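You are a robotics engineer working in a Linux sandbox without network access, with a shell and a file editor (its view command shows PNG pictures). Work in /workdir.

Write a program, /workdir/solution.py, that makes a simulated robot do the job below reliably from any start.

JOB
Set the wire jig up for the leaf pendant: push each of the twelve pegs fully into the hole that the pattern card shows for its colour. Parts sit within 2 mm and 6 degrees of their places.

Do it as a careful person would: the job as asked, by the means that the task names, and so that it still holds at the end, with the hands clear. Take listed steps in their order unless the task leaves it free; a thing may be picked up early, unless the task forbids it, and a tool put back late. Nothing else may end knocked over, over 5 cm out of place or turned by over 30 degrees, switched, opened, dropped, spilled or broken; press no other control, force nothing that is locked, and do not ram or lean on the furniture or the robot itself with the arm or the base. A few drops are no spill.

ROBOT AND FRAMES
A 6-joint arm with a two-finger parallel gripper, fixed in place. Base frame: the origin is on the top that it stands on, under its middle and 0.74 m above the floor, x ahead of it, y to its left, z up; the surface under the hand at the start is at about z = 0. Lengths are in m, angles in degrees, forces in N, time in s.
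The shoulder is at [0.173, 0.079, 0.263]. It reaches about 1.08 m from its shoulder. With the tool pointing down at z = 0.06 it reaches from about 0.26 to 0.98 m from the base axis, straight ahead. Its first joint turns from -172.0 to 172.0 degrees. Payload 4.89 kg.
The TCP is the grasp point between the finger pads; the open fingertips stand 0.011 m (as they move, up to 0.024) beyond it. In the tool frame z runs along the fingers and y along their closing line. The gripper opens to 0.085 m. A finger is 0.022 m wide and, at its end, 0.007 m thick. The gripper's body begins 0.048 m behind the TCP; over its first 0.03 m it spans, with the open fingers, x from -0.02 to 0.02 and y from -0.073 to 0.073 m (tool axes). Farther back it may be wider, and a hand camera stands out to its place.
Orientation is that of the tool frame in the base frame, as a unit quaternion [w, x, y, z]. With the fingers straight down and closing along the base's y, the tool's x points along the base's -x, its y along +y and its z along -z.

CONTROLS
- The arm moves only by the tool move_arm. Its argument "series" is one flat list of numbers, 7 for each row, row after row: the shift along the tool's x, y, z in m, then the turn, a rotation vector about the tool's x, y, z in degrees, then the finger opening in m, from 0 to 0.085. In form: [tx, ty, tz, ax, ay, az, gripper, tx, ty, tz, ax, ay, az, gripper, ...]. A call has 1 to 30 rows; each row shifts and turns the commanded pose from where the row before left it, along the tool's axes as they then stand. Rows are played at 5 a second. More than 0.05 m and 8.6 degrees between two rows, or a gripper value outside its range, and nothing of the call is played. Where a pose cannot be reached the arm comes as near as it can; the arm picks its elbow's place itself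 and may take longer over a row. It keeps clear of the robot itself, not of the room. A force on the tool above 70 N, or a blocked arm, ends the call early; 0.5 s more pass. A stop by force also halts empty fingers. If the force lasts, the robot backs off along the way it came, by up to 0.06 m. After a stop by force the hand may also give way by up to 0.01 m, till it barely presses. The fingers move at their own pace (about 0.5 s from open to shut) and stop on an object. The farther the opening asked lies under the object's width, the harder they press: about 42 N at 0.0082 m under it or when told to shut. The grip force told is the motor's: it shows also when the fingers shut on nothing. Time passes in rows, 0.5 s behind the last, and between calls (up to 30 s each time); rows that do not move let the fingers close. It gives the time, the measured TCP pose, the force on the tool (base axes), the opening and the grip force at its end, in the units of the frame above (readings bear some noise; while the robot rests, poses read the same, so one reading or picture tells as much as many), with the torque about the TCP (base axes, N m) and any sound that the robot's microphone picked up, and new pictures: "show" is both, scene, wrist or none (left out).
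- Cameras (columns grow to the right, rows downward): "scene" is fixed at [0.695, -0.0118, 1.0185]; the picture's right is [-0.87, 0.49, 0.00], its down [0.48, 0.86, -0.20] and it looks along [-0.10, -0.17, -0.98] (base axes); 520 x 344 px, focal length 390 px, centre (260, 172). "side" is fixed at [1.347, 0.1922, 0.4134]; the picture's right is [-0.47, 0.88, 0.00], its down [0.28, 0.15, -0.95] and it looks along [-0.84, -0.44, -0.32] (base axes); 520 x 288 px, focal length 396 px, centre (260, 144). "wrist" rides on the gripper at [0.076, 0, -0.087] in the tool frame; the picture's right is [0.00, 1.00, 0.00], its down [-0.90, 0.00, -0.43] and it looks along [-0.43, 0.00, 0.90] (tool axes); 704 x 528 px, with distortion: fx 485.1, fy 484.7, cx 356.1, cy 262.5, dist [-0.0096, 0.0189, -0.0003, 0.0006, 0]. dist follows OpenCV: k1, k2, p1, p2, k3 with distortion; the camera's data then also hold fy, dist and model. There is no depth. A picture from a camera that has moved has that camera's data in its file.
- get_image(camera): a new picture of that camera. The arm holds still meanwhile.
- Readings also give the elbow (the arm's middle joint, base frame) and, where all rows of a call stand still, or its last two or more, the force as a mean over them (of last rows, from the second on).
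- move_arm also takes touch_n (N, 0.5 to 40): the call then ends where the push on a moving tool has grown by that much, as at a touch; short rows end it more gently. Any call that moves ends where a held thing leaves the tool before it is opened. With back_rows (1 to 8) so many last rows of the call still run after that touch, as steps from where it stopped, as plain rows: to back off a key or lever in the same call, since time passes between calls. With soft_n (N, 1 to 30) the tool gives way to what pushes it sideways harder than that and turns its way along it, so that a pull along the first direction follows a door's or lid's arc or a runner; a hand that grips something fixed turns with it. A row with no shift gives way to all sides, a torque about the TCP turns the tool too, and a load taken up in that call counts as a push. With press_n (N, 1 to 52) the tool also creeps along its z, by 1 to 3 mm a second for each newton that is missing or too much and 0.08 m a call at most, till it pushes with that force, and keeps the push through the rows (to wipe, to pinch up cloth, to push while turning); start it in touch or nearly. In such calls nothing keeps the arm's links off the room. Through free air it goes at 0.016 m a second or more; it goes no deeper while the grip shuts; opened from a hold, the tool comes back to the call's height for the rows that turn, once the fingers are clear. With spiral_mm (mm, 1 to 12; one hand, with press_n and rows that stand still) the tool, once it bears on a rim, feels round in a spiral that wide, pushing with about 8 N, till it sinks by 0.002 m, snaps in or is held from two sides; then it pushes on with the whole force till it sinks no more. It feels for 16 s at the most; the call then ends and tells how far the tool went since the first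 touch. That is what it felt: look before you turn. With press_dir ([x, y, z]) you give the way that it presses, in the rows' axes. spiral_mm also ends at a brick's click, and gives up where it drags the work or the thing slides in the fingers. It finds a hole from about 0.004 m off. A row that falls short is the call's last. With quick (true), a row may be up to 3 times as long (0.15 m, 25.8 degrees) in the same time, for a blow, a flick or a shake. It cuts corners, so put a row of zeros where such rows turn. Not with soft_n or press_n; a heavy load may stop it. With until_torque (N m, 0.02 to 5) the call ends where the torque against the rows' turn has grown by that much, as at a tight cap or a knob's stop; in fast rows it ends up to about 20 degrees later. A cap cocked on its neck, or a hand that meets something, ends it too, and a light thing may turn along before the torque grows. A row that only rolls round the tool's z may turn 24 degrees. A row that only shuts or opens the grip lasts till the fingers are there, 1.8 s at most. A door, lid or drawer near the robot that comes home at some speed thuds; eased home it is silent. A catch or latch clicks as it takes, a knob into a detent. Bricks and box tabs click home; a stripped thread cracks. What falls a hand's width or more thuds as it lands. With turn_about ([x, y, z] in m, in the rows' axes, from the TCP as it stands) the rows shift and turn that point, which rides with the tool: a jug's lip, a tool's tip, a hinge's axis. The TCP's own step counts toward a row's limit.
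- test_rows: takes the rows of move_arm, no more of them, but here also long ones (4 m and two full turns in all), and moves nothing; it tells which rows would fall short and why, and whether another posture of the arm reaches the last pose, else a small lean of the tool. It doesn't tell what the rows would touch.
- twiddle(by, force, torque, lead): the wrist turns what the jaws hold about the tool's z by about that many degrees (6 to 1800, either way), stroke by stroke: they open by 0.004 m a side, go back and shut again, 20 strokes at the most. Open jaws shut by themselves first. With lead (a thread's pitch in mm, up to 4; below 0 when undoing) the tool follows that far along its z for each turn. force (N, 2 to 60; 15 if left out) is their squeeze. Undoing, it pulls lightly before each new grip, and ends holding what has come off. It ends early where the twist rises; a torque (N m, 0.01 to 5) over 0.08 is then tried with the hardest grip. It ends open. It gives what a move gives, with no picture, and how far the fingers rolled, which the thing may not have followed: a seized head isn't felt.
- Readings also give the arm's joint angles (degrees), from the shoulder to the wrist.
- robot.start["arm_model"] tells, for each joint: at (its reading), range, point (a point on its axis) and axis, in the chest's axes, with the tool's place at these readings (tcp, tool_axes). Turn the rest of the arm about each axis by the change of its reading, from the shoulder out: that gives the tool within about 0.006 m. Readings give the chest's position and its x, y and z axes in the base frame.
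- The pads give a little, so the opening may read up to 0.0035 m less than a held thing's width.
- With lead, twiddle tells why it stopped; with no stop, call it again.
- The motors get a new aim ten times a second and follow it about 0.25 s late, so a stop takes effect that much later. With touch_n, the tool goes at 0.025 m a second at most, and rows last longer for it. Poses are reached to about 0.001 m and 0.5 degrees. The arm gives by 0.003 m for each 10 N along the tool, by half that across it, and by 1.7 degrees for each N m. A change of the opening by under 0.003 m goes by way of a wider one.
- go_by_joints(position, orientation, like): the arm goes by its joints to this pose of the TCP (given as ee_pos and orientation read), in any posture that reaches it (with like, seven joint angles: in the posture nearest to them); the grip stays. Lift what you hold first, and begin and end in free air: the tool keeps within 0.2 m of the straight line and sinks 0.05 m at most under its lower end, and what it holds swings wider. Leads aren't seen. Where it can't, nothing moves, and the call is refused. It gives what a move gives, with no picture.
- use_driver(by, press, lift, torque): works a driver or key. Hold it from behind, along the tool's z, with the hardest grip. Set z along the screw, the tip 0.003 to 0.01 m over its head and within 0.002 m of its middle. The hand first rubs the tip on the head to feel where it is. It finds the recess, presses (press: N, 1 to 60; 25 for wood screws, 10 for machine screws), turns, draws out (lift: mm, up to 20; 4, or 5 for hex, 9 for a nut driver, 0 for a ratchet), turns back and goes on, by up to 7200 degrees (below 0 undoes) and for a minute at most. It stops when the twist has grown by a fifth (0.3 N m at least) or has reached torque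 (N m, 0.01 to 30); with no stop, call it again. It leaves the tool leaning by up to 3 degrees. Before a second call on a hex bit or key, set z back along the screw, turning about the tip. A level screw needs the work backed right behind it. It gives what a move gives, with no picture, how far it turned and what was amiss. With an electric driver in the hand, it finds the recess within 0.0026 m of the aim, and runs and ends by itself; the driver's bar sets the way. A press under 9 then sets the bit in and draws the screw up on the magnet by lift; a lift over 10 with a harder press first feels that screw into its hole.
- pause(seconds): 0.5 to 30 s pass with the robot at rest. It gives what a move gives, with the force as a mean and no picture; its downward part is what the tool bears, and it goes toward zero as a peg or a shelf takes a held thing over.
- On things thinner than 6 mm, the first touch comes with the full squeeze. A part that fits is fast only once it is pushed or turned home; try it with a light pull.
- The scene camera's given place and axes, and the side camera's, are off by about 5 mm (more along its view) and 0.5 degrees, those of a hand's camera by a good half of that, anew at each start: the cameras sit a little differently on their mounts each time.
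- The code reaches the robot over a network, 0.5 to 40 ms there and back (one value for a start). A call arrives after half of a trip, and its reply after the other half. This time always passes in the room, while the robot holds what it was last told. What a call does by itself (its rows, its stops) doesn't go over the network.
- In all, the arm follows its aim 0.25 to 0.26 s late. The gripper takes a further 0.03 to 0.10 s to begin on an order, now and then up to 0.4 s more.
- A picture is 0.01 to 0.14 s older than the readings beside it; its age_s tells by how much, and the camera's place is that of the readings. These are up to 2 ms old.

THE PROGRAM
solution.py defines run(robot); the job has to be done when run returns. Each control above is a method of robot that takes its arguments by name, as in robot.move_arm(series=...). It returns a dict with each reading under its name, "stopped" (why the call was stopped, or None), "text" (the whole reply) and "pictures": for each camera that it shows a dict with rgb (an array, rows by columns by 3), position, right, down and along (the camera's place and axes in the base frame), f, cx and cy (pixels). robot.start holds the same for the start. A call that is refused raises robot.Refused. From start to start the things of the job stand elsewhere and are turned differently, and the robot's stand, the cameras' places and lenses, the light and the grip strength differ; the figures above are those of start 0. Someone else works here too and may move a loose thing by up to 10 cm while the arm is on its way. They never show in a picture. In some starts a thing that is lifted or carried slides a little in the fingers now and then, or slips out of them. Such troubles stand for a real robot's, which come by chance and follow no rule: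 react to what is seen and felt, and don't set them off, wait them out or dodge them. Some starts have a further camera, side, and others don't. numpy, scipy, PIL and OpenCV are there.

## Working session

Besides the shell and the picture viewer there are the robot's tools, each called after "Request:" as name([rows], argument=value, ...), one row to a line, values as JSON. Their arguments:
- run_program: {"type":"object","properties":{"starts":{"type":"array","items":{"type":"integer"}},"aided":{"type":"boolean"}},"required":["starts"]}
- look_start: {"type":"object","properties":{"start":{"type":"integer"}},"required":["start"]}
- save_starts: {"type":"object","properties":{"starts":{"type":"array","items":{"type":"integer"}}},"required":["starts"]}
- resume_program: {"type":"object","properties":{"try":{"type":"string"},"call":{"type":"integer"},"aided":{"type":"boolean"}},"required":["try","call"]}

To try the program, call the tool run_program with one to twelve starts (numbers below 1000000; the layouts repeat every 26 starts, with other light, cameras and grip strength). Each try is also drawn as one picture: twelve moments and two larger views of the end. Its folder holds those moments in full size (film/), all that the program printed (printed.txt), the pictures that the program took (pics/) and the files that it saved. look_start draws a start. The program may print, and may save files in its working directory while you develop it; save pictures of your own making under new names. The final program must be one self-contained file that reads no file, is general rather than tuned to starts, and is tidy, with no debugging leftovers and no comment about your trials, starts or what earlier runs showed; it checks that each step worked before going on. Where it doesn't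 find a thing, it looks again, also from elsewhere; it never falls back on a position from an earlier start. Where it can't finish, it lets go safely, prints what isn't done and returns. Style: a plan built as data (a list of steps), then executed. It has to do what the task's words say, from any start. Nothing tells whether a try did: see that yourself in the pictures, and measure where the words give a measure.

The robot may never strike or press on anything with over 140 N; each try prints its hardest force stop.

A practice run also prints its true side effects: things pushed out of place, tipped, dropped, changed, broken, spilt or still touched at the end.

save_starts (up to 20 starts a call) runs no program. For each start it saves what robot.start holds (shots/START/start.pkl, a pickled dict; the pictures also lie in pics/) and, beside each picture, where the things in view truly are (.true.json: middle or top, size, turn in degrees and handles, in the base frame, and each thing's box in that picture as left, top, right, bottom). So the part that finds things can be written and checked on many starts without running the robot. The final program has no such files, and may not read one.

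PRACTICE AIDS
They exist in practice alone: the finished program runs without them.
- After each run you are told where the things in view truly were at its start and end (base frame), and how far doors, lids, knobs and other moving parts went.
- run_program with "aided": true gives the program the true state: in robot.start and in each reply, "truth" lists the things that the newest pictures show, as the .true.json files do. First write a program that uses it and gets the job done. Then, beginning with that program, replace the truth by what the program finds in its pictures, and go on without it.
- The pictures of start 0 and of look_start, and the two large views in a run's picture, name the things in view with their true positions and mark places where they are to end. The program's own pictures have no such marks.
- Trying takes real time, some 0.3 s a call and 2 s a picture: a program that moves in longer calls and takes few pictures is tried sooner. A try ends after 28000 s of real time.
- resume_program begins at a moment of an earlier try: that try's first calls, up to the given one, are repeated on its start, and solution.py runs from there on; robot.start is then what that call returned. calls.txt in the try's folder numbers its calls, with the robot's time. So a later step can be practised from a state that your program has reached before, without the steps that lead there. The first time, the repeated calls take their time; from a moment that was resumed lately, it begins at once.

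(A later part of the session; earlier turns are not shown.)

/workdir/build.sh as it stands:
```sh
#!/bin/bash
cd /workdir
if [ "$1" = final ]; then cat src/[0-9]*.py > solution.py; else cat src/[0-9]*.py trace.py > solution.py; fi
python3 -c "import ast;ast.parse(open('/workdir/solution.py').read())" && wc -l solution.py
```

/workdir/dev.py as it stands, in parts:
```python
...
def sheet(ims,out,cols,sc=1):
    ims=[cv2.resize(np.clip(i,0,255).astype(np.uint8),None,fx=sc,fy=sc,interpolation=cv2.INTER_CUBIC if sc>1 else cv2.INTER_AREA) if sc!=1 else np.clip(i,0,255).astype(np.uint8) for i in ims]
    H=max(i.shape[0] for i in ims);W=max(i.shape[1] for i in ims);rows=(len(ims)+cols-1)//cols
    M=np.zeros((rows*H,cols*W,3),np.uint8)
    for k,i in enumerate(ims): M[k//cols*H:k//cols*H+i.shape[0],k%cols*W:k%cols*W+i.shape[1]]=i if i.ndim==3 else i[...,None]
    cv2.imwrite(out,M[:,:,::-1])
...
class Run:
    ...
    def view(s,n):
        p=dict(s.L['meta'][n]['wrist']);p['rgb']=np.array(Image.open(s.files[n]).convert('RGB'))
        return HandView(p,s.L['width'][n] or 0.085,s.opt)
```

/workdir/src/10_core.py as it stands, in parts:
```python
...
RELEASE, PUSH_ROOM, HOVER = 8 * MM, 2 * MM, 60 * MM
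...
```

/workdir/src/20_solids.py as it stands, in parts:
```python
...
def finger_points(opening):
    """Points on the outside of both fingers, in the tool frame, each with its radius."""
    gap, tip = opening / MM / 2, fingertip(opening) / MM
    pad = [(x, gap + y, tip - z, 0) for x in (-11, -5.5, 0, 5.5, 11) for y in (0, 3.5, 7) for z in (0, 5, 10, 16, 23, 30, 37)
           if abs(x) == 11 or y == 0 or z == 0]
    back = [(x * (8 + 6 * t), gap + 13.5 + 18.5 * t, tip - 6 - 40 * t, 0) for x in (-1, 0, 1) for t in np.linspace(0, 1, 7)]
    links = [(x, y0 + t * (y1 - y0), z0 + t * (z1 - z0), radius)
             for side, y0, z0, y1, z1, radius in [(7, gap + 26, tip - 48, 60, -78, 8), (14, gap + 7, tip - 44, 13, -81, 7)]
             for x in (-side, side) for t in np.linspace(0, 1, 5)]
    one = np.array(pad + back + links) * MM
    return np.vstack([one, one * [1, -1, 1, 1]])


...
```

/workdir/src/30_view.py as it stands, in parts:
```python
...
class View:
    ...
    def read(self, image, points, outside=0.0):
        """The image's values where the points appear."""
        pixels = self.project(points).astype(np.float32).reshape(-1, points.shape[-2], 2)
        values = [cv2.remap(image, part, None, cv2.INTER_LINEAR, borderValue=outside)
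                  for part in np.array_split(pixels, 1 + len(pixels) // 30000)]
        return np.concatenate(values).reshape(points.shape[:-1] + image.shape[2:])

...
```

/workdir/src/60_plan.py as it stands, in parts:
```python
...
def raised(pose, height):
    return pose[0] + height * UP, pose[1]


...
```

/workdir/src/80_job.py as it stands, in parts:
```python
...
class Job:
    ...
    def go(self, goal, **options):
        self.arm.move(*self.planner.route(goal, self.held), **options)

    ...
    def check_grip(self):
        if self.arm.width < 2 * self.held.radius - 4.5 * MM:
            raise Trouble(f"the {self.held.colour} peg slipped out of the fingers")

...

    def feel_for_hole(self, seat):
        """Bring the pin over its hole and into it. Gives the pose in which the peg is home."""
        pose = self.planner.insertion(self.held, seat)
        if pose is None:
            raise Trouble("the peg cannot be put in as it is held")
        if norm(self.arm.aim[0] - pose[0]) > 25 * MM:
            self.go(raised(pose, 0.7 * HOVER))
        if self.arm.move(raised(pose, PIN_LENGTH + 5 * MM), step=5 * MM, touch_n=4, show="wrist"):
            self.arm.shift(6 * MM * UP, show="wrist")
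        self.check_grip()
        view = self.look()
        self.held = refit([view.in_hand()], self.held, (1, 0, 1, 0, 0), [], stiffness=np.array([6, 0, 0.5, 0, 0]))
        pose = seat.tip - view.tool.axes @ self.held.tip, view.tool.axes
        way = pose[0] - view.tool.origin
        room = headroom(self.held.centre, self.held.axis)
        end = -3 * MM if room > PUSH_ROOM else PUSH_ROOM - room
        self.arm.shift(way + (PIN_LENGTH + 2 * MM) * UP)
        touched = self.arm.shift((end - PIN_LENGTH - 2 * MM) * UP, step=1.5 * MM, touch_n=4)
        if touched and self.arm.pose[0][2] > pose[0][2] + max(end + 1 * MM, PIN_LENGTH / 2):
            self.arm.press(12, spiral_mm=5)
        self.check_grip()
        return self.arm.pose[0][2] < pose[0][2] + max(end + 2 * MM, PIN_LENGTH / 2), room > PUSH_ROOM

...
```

Request:
run_program(starts=[1,2,3,4,5,6], aided=true)

```text
start 1: the program ran to its end; ended at 406 s after 192 calls; force stops 0; side effects: none; picture: runs/011_start1/film.png
truly, at the start (base frame, m): green jig peg middle [0.342, -0.862, 0.016], turned 64.0 degrees; blue jig peg middle [0.224, -0.333, 0.016], turned 68.0 degrees; blue jig peg middle [0.455, -0.593, 0.016], turned -86.0 degrees; red jig peg middle [0.484, -0.773, 0.016], turned 170.0 degrees; red jig peg middle [0.173, -0.511, 0.016], turned -126.0 degrees; red jig peg middle [0.115, -0.585, 0.016], turned -99.0 degrees; red jig peg middle [0.386, -0.479, 0.016], turned 54.0 degrees; yellow jig peg middle [0.569, -0.696, 0.016], turned 2.0 degrees; yellow jig peg middle [0.42, -0.513, 0.016], turned -120.0 degrees; yellow jig peg middle [0.299, -0.467, 0.016], turned -132.0 degrees; peg holder middle [0.166, -0.4, 0.011], turned 142.0 degrees; red wire reel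 middle [0.057, -0.24, 0.015], turned 175.0 degrees; blue wire reel middle [-0.007, -0.304, 0.015], turned 135.0 degrees; green wire reel middle [-0.071, -0.368, 0.015], turned 155.0 degrees; pattern card middle [0.074, -0.731, 0.133], turned 137.0 degrees; felt washer middle [-0.011, -0.173, 0.004], turned -45.0 degrees
truly, at the end (base frame, m): green jig peg middle [0.254, -0.602, 0.032], turned 56.0 degrees; blue jig peg middle [0.276, -0.647, 0.032], turned 98.0 degrees; blue jig peg middle [0.209, -0.579, 0.032], turned -161.0 degrees; red jig peg middle [0.243, -0.545, 0.032], turned 156.0 degrees; red jig peg middle [0.276, -0.534, 0.032], turned 150.0 degrees; red jig peg middle [0.321, -0.579, 0.032], turned -84.0 degrees; red jig peg middle [0.31, -0.613, 0.032], turned 47.0 degrees; yellow jig peg middle [0.22, -0.636, 0.032], turned -161.0 degrees; yellow jig peg middle [0.31, -0.658, 0.032], turned 48.0 degrees; yellow jig peg middle [0.288, -0.568, 0.032], turned -90.0 degrees; yellow jig peg middle [0.197, -0.545, 0.032], turned 139.0 degrees; yellow jig peg middle [0.311, -0.545, 0.032], turned 126.0 degrees; peg holder middle [0.166, -0.4, 0.011], turned 142.0 degrees; peg holder middle [0.392, -0.76, 0.011], turned 121.0 degrees; pattern card middle [0.074, -0.731, 0.133], turned 137.0 degrees
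truly, parts that move: door lever turns from 0 (shut) to 40 (open) degrees: -0 at the start, -0 to -0 on the way, -0 at the end
All 12 pegs are home.

start 2: the program ran to its end; ended at 461 s after 223 calls; force stops 0; side effects: none; picture: runs/011_start2/film.png
truly, at the start (base frame, m): green jig peg middle [0.888, -0.287, 0.016], turned -36.0 degrees; blue jig peg middle [0.34, -0.264, 0.016], turned 166.0 degrees; blue jig peg middle [0.805, -0.217, 0.027], turned -146.0 degrees; red jig peg middle [0.548, -0.139, 0.016], turned -144.0 degrees; red jig peg middle [0.359, -0.14, 0.016], turned 135.0 degrees; red jig peg middle [0.644, -0.394, 0.008], turned -1.0 degrees; red jig peg middle [0.683, -0.163, 0.016], turned -25.0 degrees; yellow jig peg middle [0.527, -0.17, 0.016], turned 72.0 degrees; yellow jig peg middle [0.776, -0.15, 0.016], turned 19.0 degrees; yellow jig peg middle [0.317, -0.221, 0.016], turned -51.0 degrees; yellow jig peg middle [0.491, -0.117, 0.016], turned -28.0 degrees; yellow jig peg middle [0.365, -0.368, 0.016], turned 71.0 degrees
truly, at the end (base frame, m): green jig peg middle [0.605, -0.296, 0.032], turned -52.0 degrees; blue jig peg middle [0.557, -0.312, 0.032], turned 98.0 degrees; blue jig peg middle [0.653, -0.312, 0.032], turned -154.0 degrees; red jig peg middle [0.637, -0.232, 0.032], turned -144.0 degrees; red jig peg middle [0.653, -0.264, 0.032], turned 151.0 degrees; red jig peg middle [0.573, -0.232, 0.032], turned 36.0 degrees; red jig peg middle [0.557, -0.264, 0.032], turned -39.0 degrees; yellow jig peg middle [0.605, -0.344, 0.032], turned 64.0 degrees; yellow jig peg middle [0.605, -0.248, 0.032], turned -19.0 degrees; yellow jig peg middle [0.685, -0.296, 0.032], turned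 -13.0 degrees; yellow jig peg middle [0.605, -0.216, 0.032], turned -58.0 degrees; yellow jig peg middle [0.525, -0.296, 0.032], turned 93.0 degrees; peg holder middle [0.783, -0.268, 0.011], turned -178.0 degrees; peg holder middle [0.415, -0.255, 0.011], turned -180.0 degrees; pattern card middle [0.616, -0.527, 0.133], turned -179.0 degrees
set peg J7 blue: the blue peg slipped out of the fingers
All 12 pegs are home.

start 3: the program ran to its end; ended at 486 s after 226 calls; force stops 0; side effects: none; picture: runs/011_start3/film.png
truly, at the start (base frame, m): green jig peg middle [0.407, -0.654, 0.016], turned 148.0 degrees; blue jig peg middle [0.025, -0.535, 0.016], turned 144.0 degrees; blue jig peg middle [0.48, -0.715, 0.016], turned 123.0 degrees; red jig peg middle [0.327, -0.933, 0.016], turned 5.0 degrees; red jig peg middle [0.127, -0.462, 0.016], turned 119.0 degrees; red jig peg middle [0.228, -0.502, 0.008], turned -53.0 degrees; red jig peg middle [0.327, -0.568, 0.016], turned 90.0 degrees; yellow jig peg middle [0.483, -0.79, 0.016], turned 136.0 degrees; yellow jig peg middle [0.367, -0.961, 0.006], turned -49.0 degrees; yellow jig peg middle [0.114, -0.699, 0.016], turned 33.0 degrees; yellow jig peg middle [0.231, -0.479, 0.016], turned -7.0 degrees; yellow jig peg middle [0.223, -0.858, 0.016], turned 92.0 degrees; red wire reel middle [0.057, -0.382, 0.015], turned 175.0 degrees; blue wire reel middle [-0.007, -0.445, 0.015], turned 135.0 degrees; peg holder middle [0.159, -0.57, 0.011], turned 124.0 degrees; felt washer middle [-0.011, -0.315, 0.004], turned -45.0 degrees
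truly, at the end (base frame, m): green jig peg middle [0.254, -0.743, 0.032], turned 133.0 degrees; blue jig peg middle [0.209, -0.721, 0.032], turned 159.0 degrees; blue jig peg middle [0.276, -0.788, 0.032], turned 109.0 degrees; red jig peg middle [0.243, -0.687, 0.032], turned -2.0 degrees; red jig peg middle [0.276, -0.675, 0.032], turned 112.0 degrees; red jig peg middle [0.322, -0.721, 0.032], turned 71.0 degrees; red jig peg middle [0.311, -0.755, 0.032], turned 83.0 degrees; yellow jig peg middle [0.288, -0.709, 0.032], turned 121.0 degrees; yellow jig peg middle [0.198, -0.687, 0.032], turned 7.0 degrees; yellow jig peg middle [0.31, -0.687, 0.032], turned 26.0 degrees; yellow jig peg middle [0.311, -0.8, 0.032], turned -77.0 degrees; yellow jig peg middle [0.22, -0.777, 0.032], turned 92.0 degrees; peg holder middle [0.159, -0.57, 0.011], turned 124.0 degrees; peg holder middle [0.435, -0.883, 0.011], turned 131.0 degrees; pattern card middle [0.091, -0.907, 0.133], turned 135.0 degrees
All 12 pegs are home.

start 4: the program ran to its end; ended at 523 s after 240 calls; force stops 0; side effects: none; picture: runs/011_start4/film.png
truly, at the start (base frame, m): green jig peg middle [0.914, 0.359, 0.015], turned -82.0 degrees; blue jig peg middle [0.541, 0.204, 0.011], turned -45.0 degrees; blue jig peg middle [0.566, 0.27, 0.011], turned -125.0 degrees; red jig peg middle [0.743, 0.117, 0.008], turned -136.0 degrees; red jig peg middle [0.442, 0.18, 0.016], turned -30.0 degrees; red jig peg middle [0.575, 0.173, 0.008], turned -41.0 degrees; red jig peg middle [0.921, 0.312, 0.016], turned 80.0 degrees; yellow jig peg middle [0.845, 0.487, 0.016], turned -17.0 degrees; yellow jig peg middle [0.757, 0.159, 0.016], turned 38.0 degrees; yellow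 jig peg middle [0.483, 0.02, 0.016], turned 114.0 degrees; yellow jig peg middle [0.822, 0.218, 0.016], turned -4.0 degrees; yellow jig peg middle [0.682, 0.072, 0.016], turned 49.0 degrees
truly, at the end (base frame, m): green jig peg middle [0.708, 0.218, 0.032], turned -77.0 degrees; blue jig peg middle [0.685, 0.173, 0.032], turned 124.0 degrees; blue jig peg middle [0.754, 0.241, 0.032], turned 56.0 degrees; red jig peg middle [0.64, 0.241, 0.032], turned -65.0 degrees; red jig peg middle [0.651, 0.207, 0.032], turned -30.0 degrees; red jig peg middle [0.685, 0.286, 0.032], turned 44.0 degrees; red jig peg middle [0.719, 0.275, 0.032], turned 80.0 degrees; yellow jig peg middle [0.651, 0.161, 0.032], turned -32.0 degrees; yellow jig peg middle [0.651, 0.275, 0.032], turned -142.0 degrees; yellow jig peg middle [0.674, 0.253, 0.032], turned 144.0 degrees; yellow jig peg middle [0.742, 0.184, 0.032], turned -4.0 degrees; yellow jig peg middle [0.764, 0.275, 0.032], turned -4.0 degrees; peg holder middle [0.794, 0.411, 0.011], turned -152.0 degrees; peg holder middle [0.544, 0.113, 0.011], turned -135.0 degrees; pattern card middle [0.869, 0.065, 0.133], turned -137.0 degrees
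All 12 pegs are home.

start 5: the program ran to its end; ended at 404 s after 195 calls; force stops 0; side effects: none; picture: runs/011_start5/film.png
truly, at the start (base frame, m): green jig peg middle [0.571, -0.673, 0.016], turned -90.0 degrees; blue jig peg middle [0.413, -0.564, 0.016], turned -112.0 degrees; blue jig peg middle [0.339, -0.451, 0.011], turned 123.0 degrees; red jig peg middle [0.38, -0.859, 0.016], turned -36.0 degrees; red jig peg middle [0.289, -0.786, 0.016], turned 173.0 degrees; red jig peg middle [0.105, -0.536, 0.016], turned 73.0 degrees; red jig peg middle [0.462, -0.599, 0.008], turned -44.0 degrees; yellow jig peg middle [0.462, -0.886, 0.016], turned 135.0 degrees; yellow jig peg middle [0.408, -0.515, 0.016], turned -65.0 degrees; yellow jig peg middle [0.124, -0.387, 0.016], turned -76.0 degrees
truly, at the end (base frame, m): green jig peg middle [0.289, -0.637, 0.032], turned -113.0 degrees; blue jig peg middle [0.312, -0.682, 0.032], turned -112.0 degrees; blue jig peg middle [0.244, -0.614, 0.032], turned 177.0 degrees; red jig peg middle [0.346, -0.649, 0.032], turned -36.0 degrees; red jig peg middle [0.357, -0.614, 0.032], turned -156.0 degrees; red jig peg middle [0.278, -0.581, 0.032], turned 88.0 degrees; red jig peg middle [0.312, -0.569, 0.032], turned -163.0 degrees; yellow jig peg middle [0.346, -0.581, 0.032], turned -75.0 degrees; yellow jig peg middle [0.346, -0.693, 0.032], turned 151.0 degrees; yellow jig peg middle [0.323, -0.603, 0.032], turned -72.0 degrees; yellow jig peg middle [0.233, -0.58, 0.032], turned 99.0 degrees; yellow jig peg middle [0.255, -0.671, 0.032], turned -61.0 degrees; peg holder middle [0.184, -0.474, 0.011], turned 135.0 degrees; peg holder middle [0.46, -0.75, 0.011], turned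 135.0 degrees; pattern card middle [0.129, -0.802, 0.133], turned 135.0 degrees
All 12 pegs are home.

start 6: the program ran to its end; ended at 498 s after 237 calls; force stops 0; side effects: none; picture: runs/011_start6/film.png
truly, at the start (base frame, m): green jig peg middle [0.832, -0.413, 0.016], turned 160.0 degrees; blue jig peg middle [0.428, -0.318, 0.011], turned 84.0 degrees; blue jig peg middle [0.599, -0.198, 0.016], turned 32.0 degrees; red jig peg middle [0.679, -0.201, 0.016], turned 129.0 degrees; red jig peg middle [0.329, -0.184, 0.016], turned -150.0 degrees; red jig peg middle [0.426, -0.41, 0.008], turned 107.0 degrees; red jig peg middle [0.419, -0.428, 0.016], turned -3.0 degrees; yellow jig peg middle [0.54, -0.18, 0.016], turned -110.0 degrees; yellow jig peg middle [0.851, -0.337, 0.016], turned -106.0 degrees; yellow jig peg middle [0.302, -0.41, 0.016], turned 0.0 degrees; yellow jig peg middle [0.282, -0.233, 0.016], turned -58.0 degrees; yellow jig peg middle [0.372, -0.163, 0.016], turned 19.0 degrees
truly, at the end (base frame, m): green jig peg middle [0.555, -0.346, 0.032], turned 153.0 degrees; blue jig peg middle [0.507, -0.362, 0.032], turned -117.0 degrees; blue jig peg middle [0.603, -0.362, 0.032], turned 17.0 degrees; red jig peg middle [0.507, -0.314, 0.032], turned 107.0 degrees; red jig peg middle [0.603, -0.314, 0.032], turned -135.0 degrees; red jig peg middle [0.523, -0.282, 0.032], turned -127.0 degrees; red jig peg middle [0.587, -0.282, 0.032], turned 162.0 degrees; yellow jig peg middle [0.555, -0.394, 0.032], turned -125.0 degrees; yellow jig peg middle [0.475, -0.346, 0.032], turned -135.0 degrees; yellow jig peg middle [0.635, -0.346, 0.032], turned 45.0 degrees; yellow jig peg middle [0.555,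 -0.266, 0.032], turned -72.0 degrees; yellow jig peg middle [0.555, -0.298, 0.032], turned 4.0 degrees; peg holder middle [0.365, -0.305, 0.011], turned 180.0 degrees; peg holder middle [0.792, -0.299, 0.011], turned -173.0 degrees; pattern card middle [0.596, -0.566, 0.133], turned -177.0 degrees
set peg H2 red: the fingers met something beside the red peg
set peg H2 red: the fingers met something beside the red peg
All 12 pegs are home.
```

```bash
cd /workdir; cat > tr.py <<'E'
import sys,re
# tr.py run [context]: the set_peg blocks that had trouble
L=open(f'runs/{sys.argv[1]}/trace.txt').read().split('\n')
idx=[i for i,l in enumerate(L) if re.match(r'[a-z_]+ ',l) and not l.startswith('recover')]+[len(L)]
def short(l):
    l=re.sub(r"stopped in row (\d+): the force on the tool changed.*?tool got",r"TOUCH\1",l)
    l=l.replace("; the commanded pose is now the measured one","").replace("'show': 'wrist'","pic").replace(" m0.00 s0.0","").replace('ax[ 0.  0. -1.]','UPRIGHT').replace('ax[-0. -0. -1.]','UPRIGHT')
    l=re.sub(r' +',' ',l.lstrip());l=re.sub(r' \(\d+\.\ds\)$','',l).replace('[ ','[')
    return l[:420]
pat=sys.argv[2] if len(sys.argv)>2 else 'TROUBLE'
for a,b in zip(idx,idx[1:]):
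    if any(re.search(pat,l) for l in L[a:b]):
        last=None
        for l in L[a:b]:
            s=short(l)
            if s!=last and not s.startswith(('choose','measure','take','insert','feel_for')): print(' '*(len(l)-len(l.lstrip()))//2 if 0 else ' '*((len(l)-len(l.lstrip()))//2)+s)
            last=s
E
python3 tr.py 011_start2; python3 tr.py 011_start6; grep -h TRUTH-held runs/011*/trace.txt | sed 's/.*TRUTH-held//' | awk '{print}' | python3 -c "
import sys,re,numpy as np
for l in sys.stdin:
    m=re.search(r'tool \[(.*?)\] tilt (\d+) vs (\d+)',l);v=np.array(m[1].split(),float)
    if np.abs(v).max()>1.7 or int(m[2])>3: print(l.strip())
"
```

```text
set_peg 0 J7 blue
 = <blue [339.4 -264.1 21. ] UPRIGHT m0.25 s3.0>
  #132 t281 rows9 {pic} [412.1 -254.1 131. ] w85.2 F [0.4, 0.0, -0.2] 
  #133 t283 rows6 {pic} [273.1 -292. 131.1] w85.2 F [-0.1, 0.8, -0.4] 
  note_pegs = [<blue [339.5 -264.3 21. ] UPRIGHT m0.37 s2.0> <yellow [316.4 -221. 21. ] UPRIGHT m0.03 s2.0>]
 = <blue [339.5 -264.3 21. ] UPRIGHT m0.37 s2.0>
 grasp = <grasp lean 0 open 35 direct True at [339.5 -264.3 38.5] <blue [0. 0. 17.5] ax[0. 0. 1.]>>
  #134 t286 rows8 {pic} [339.6 -264.5 98.5] w34.6 F [0.0, 0.6, 0.8] 
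  refit = <blue [339.9 -264.3 21. ] UPRIGHT m0.28 s1.0>
  #135 t290 rows17 {pic, 'touch_n': 5} [339.5 -264.5 38.9] w34.6 F [0.5, -0.4, 0.2] 
  refit = <blue [339.8 -264.3 21. ] UPRIGHT m0.34 s1.0>
  #136 t291 rows3 {pic, 'touch_n': 5} [340.2 -264. 38.9] w34.6 F [0.7, -0.7, 0.1] 
  refit = <blue [339.8 -264.3 21. ] UPRIGHT m0.33 s1.0>
  #137 t292 rows2 [340.2 -264. 39. ] w21.8 F [-0.4, 0.8, -0.1] 
  #138 t293 rows4 [340.7 -264. 98.2] w21.8 F [-0.3, 0.0, -0.5] 
   #139 t296 rows11 [554.6 -312.6 96.2] w0.0 F [0.4, 0.0, 0.0] 
   #140 t297 rows8 {pic, 'touch_n': 4} [555.5 -313.3 92.1] w0.0 F [0.0, 0.0, 0.4] stopped in row 3: the held thing left the tool TRUTH-held [56.7 -36.1 -30.6] tool [-23.1 -63.1 30.6] tilt 91 vs 0
   #141 t298 rows3 {pic} [555.4 -313.1 98.7] w0.0 F [-0.1, -0.2, 0.2] TRUTH-held [56.6 -36.3 -37.3] tool [-22.9 -63.2 37.3] tilt 91 vs 0
   TROUBLE the blue peg slipped out of the fingers
recover 
 #142 t299 rows2 [555.3 -313.1 109.9] w0.0 F [-0.3, -0.5, 0.4] 
set_peg 0 H2 red
 = <red [420.8 -411.1 8. ] ax[0.96 0.28 0. ] m0.15 s2.0>
  #88 t181 rows8 {pic} [375.4 -350.1 119.6] w85.3 F [0.3, 0.5, -0.1] 
  #89 t183 rows6 {pic} [478.9 -457.2 118. ] w85.3 F [-0.3, 0.0, -0.3] 
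  note_pegs = [<red [421.2 -410.9 8. ] ax[0.95 0.3 0. ] m0.07 s2.0>]
 = <red [421.2 -410.9 8. ] ax[0.95 0.3 0. ] m0.07 s2.0>
 grasp = <grasp lean 10 open 29 direct False at [424.6 -409.8 28.2] <red [0. 0. 20.5] ax[-0.98 0. -0.17]>>
  #90 t185 rows6 {pic} [425.1 -413.7 87.2] w29.1 F [0.1, -0.3, -0.3] 
  refit = <red [421.2 -410.9 8. ] ax[0.95 0.3 0. ] m0.03 s1.0>
  #91 t189 rows17 {pic, 'touch_n': 5} [425.2 -409.3 28.2] w29.1 F [1.2, 0.0, 0.6] 
  refit = <red [421. -410.8 8. ] ax[0.95 0.3 0. ] m0.09 s1.0>
  #92 t190 rows3 {pic, 'touch_n': 5} [424.4 -410.1 28.2] w29.1 F [-0.1, 0.8, -0.8] 
  refit = <red [421.3 -410.8 8. ] ax[0.95 0.3 0. ] m0.08 s1.0>
  #93 t192 rows2 [424.4 -410.1 28.3] w15.5 F [0.6, -0.6, 0.5] 
  #94 t193 rows4 [424.2 -409.8 88.2] w15.5 F [-0.1, 0.1, 0.4] 
 set_down 
  #95 t195 rows9 [560. -138.2 90.6] w15.5 F [-0.1, 0.6, -0.2] 
  #96 t198 rows6 {'touch_n': 3} [557. -137.4 42.1] w15.5 F [0.2, -0.8, 0.6] 
  #97 t201 rows15 {'touch_n': 3} [557. -137. 28.4] w15.5 F [0.0, -0.3, 0.1] TOUCH11 
  #98 t202 rows2 [557. -137. 28.3] w23.7 F [-0.1, -0.1, 0.1] 
  #99 t203 rows4 [557.5 -136.9 87.7] w23.7 F [-1.0, 0.8, -0.1] 
 = <red [555.1 -139.5 8. ] ax[0.87 0.5 0. ]>
  #100 t205 rows4 {pic} [528. -72.6 118.3] w85.2 F [-0.8, 0.1, -0.3] 
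  #101 t206 rows6 {pic} [600.9 -197.1 117.9] w85.2 F [0.5, 0.7, 0.1] 
  note_pegs = [<blue [599.6 -197.5 21. ] UPRIGHT m0.28 s1.6> <red [554.3 -138.4 8. ] ax[0.87 0.49 0. ] m0.16 s2.0> <yellow [540.3 -179.8 21. ] UPRIGHT m0.06 s2.0>]
 = <red [554.3 -138.4 8. ] ax[0.87 0.49 0. ] m0.16 s2.0>
 grasp = <grasp lean 50 open 29 direct True at [536.6 -148.3 25. ] <red [0. 0. 26.5] ax[0.64 0. 0.77]>>
  #102 t213 rows26 {pic} [537.2 -147.9 84.7] w29.0 F [0.1, -0.5, 0.5] 
  refit = <red [554.2 -138.8 8. ] ax[0.87 0.49 0. ] m0.21 s1.0>
  #103 t216 rows17 {pic, 'touch_n': 5} [536.4 -148. 33.2] w29.0 F [0.4, 0.8, 1.2] TOUCH15 
  TROUBLE the fingers met something beside the red peg
recover 
 #104 t218 rows5 [536.3 -147.8 109.1] w29.0 F [0.3, 0.8, -0.2] 
set_peg 1 H2 red
 = <red [554.3 -138.4 8. ] ax[0.87 0.49 0. ] m0.16 s2.0>
  #105 t220 rows9 {pic} [598.2 -197.6 118.7] w84.7 F [-0.6, -0.2, 0.2] 
  #106 t222 rows6 {pic} [495.6 -96.6 119.3] w84.7 F [-0.4, 1.0, 0.1] 
  note_pegs = [<blue [599.3 -197.8 21. ] UPRIGHT m0.17 s1.5> <red [553.8 -138.9 8. ] ax[0.87 0.48 0. ] m0.24 s2.0> <yellow [540.4 -179.9 21. ] UPRIGHT m0.02 s2.0>]
 = <red [553.8 -138.9 8. ] ax[0.87 0.48 0. ] m0.24 s2.0>
 grasp = <grasp lean 50 open 29 direct True at [536. -148.7 25. ] <red [0. 0. 26.5] ax[0.64 0. 0.77]>>
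  #107 t225 rows9 {pic} [535.7 -149.1 85.8] w29.5 F [-0.1, -0.5, 0.8] 
  refit = <red [553.9 -138.8 8. ] ax[0.87 0.48 0. ] m0.20 s1.0>
  #108 t229 rows18 {pic, 'touch_n': 5} [536.8 -149.2 33.2] w29.7 F [0.0, 0.5, 1.3] TOUCH15 
  TROUBLE the fingers met something beside the red peg
recover 
 #109 t230 rows5 [536. -149. 110.1] w29.0 F [0.6, -0.8, 0.0] 
[-0.  -0.5 -2.3] tool [-1.1  0.3  2. ] tilt 0 vs 0
[ 1.2 -0.3 -2.1] tool [-1.1  0.6  2.1] tilt 1 vs 0
[ 56.7 -36.1 -30.6] tool [-23.1 -63.1  30.6] tilt 91 vs 0
[ 56.6 -36.3 -37.3] tool [-22.9 -63.2  37.3] tilt 91 vs 0
```

```bash
cd /workdir; cat > vw.py <<'E'
exec(open('dev.py').read())
R=Run(sys.argv[1]);ns=[int(a) for a in sys.argv[2:]]
sheet([R.view(n).rgb for n in ns],'v/a.png',min(len(ns),2 if len(ns)<5 else 3),1 if len(ns)<3 else 0.8 if len(ns)<5 else 0.6)
E
python3 vw.py 011_start6 102 103; ls runs/011_start6/film; grep -n "^set_peg\|grasp =" runs/011_start6/trace.txt | cut -c1-170 | sed -n 10,50p
```

```text
00_0s.png
01_19s.png
02_50s.png
03_78s.png
04_106s.png
05_134s.png
06_169s.png
07_213s.png
08_269s.png
09_335s.png
10_416s.png
11_498s.png
158:  grasp = <grasp lean 0 open 29 direct True at [ 418.8 -430.7   38.5] <red [ 2.5  0.  17.5] ax[0. 0. 1.] m0.00 s0.0>> (0.3s)
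182:set_peg  0 H2 red
190:  grasp = <grasp lean 10 open 29 direct False at [ 424.6 -409.8   28.2] <red [ 0.   0.  20.5] ax[-0.98  0.   -0.17] m0.00 s0.0>> (0.3s)
212:  grasp = <grasp lean 50 open 29 direct True at [ 536.6 -148.3   25. ] <red [ 0.   0.  26.5] ax[0.64 0.   0.77] m0.00 s0.0>> (0.3s)
221:set_peg  1 H2 red
229:  grasp = <grasp lean 50 open 29 direct True at [ 536.  -148.7   25. ] <red [ 0.   0.  26.5] ax[0.64 0.   0.77] m0.00 s0.0>> (0.3s)
238:set_peg  0 C7 blue
246:  grasp = <grasp lean 0 open 35 direct True at [ 599.3 -197.9   38.5] <blue [ 0.   0.  17.5] ax[0. 0. 1.] m0.00 s0.0>> (0.3s)
268:set_peg  0 J7 blue
279:  grasp = <grasp lean 0 open 35 direct False at [ 428.2 -317.6   30. ] <blue [ 5.  0. 19.] ax[-1.  0.  0.] m0.00 s0.0>> (0.4s)
302:  grasp = <grasp lean 40 open 35 direct True at [ 589.2 -180.3   27.4] <blue [-2.5 -0.  23.5] ax[-0.77  0.    0.64] m0.00 s0.0>> (0.3s)
330:set_peg  0 F1 yellow
338:  grasp = <grasp lean 10 open 25 direct True at [ 284.8 -234.8   39.7] <yellow [ 0.  0. 19.] ax[-0.17  0.    0.98] m0.00 s0.0>> (0.2s)
362:set_peg  0 F9 yellow
370:  grasp = <grasp lean 0 open 25 direct True at [ 540.2 -179.7   38.5] <yellow [ 0.   0.  17.5] ax[0. 0. 1.] m0.00 s0.0>> (0.3s)
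392:set_peg  0 A6 yellow
400:  grasp = <grasp lean 0 open 25 direct True at [ 302.3 -409.7   38.5] <yellow [ 0.   0.  17.5] ax[0. 0. 1.] m0.00 s0.0>> (0.2s)
426:set_peg  0 L6 yellow
434:  grasp = <grasp lean 0 open 25 direct True at [ 859.1 -336.4   38.5] <yellow [ 7.5  0.  17.5] ax[0. 0. 1.] m0.00 s0.0>> (0.2s)
492:set_peg  2 H2 red
508:  grasp = <grasp lean 40 open 29 direct True at [ 540.1 -146.5   27.2] <red [ 0.  0. 25.] ax[-0.77  0.    0.64] m0.00 s0.0>> (0.3s)
```

View /workdir/v/a.png

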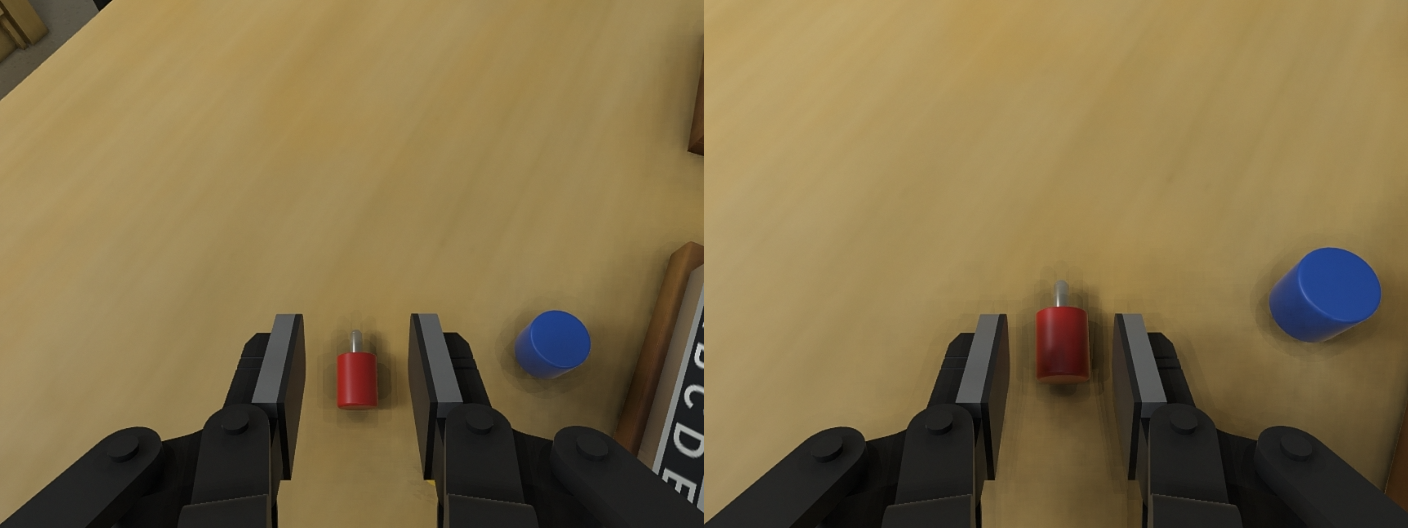

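View /workdir/runs/011_start6/film.png

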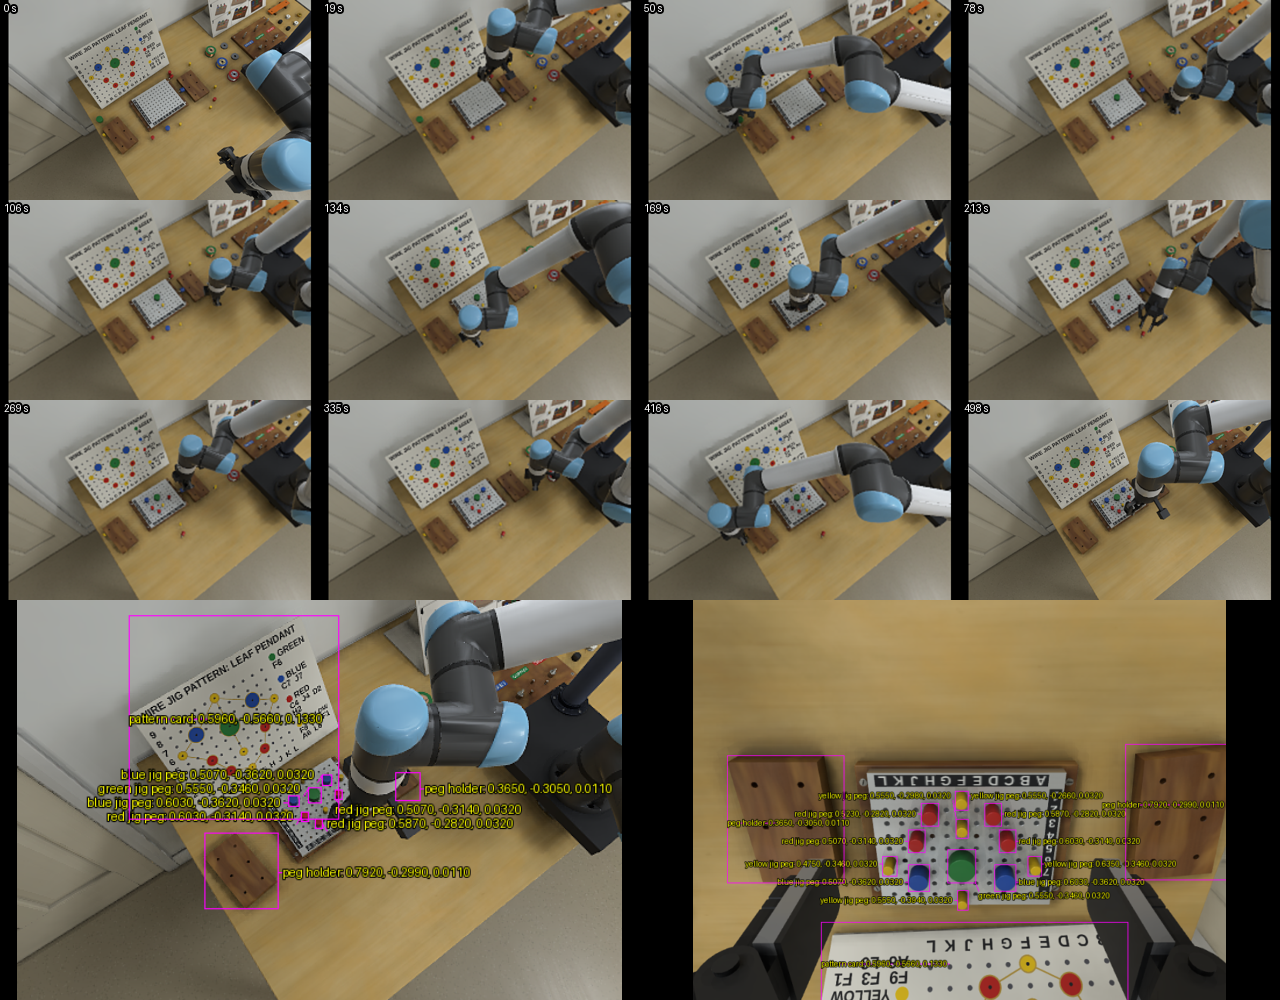

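```bash
cd /workdir; cat > ed.py <<'E'
def sub(f,a,b):
    f='/workdir/src/'+f; s=open(f).read(); assert s.count(a)==1,(f,s.count(a),a); open(f,'w').write(s.replace(a,b))
E
python3 - <<'E'
from ed import sub
sub('20_solids.py','''    back = [(x * (8 + 6 * t), gap + 13.5 + 18.5 * t, tip - 6 - 40 * t, 0) for x in (-1, 0, 1) for t in np.linspace(0, 1, 7)]
''','''    back = [(x * (8 + 6 * t), gap + y, tip - 6 - 40 * t, 0) for x in (-1, 0, 1) for t in np.linspace(0, 1, 7)
            for y in np.arange(13.5 + 18.5 * t, 9, -6 if x else -99)]
''')
sub('80_job.py','''            self.go(raised(pose, 0.7 * HOVER))
''','''            self.go(raised(pose, 0.7 * HOVER))
            self.check_grip()
''')
E
./build.sh
```

```text
1633 solution.py
```

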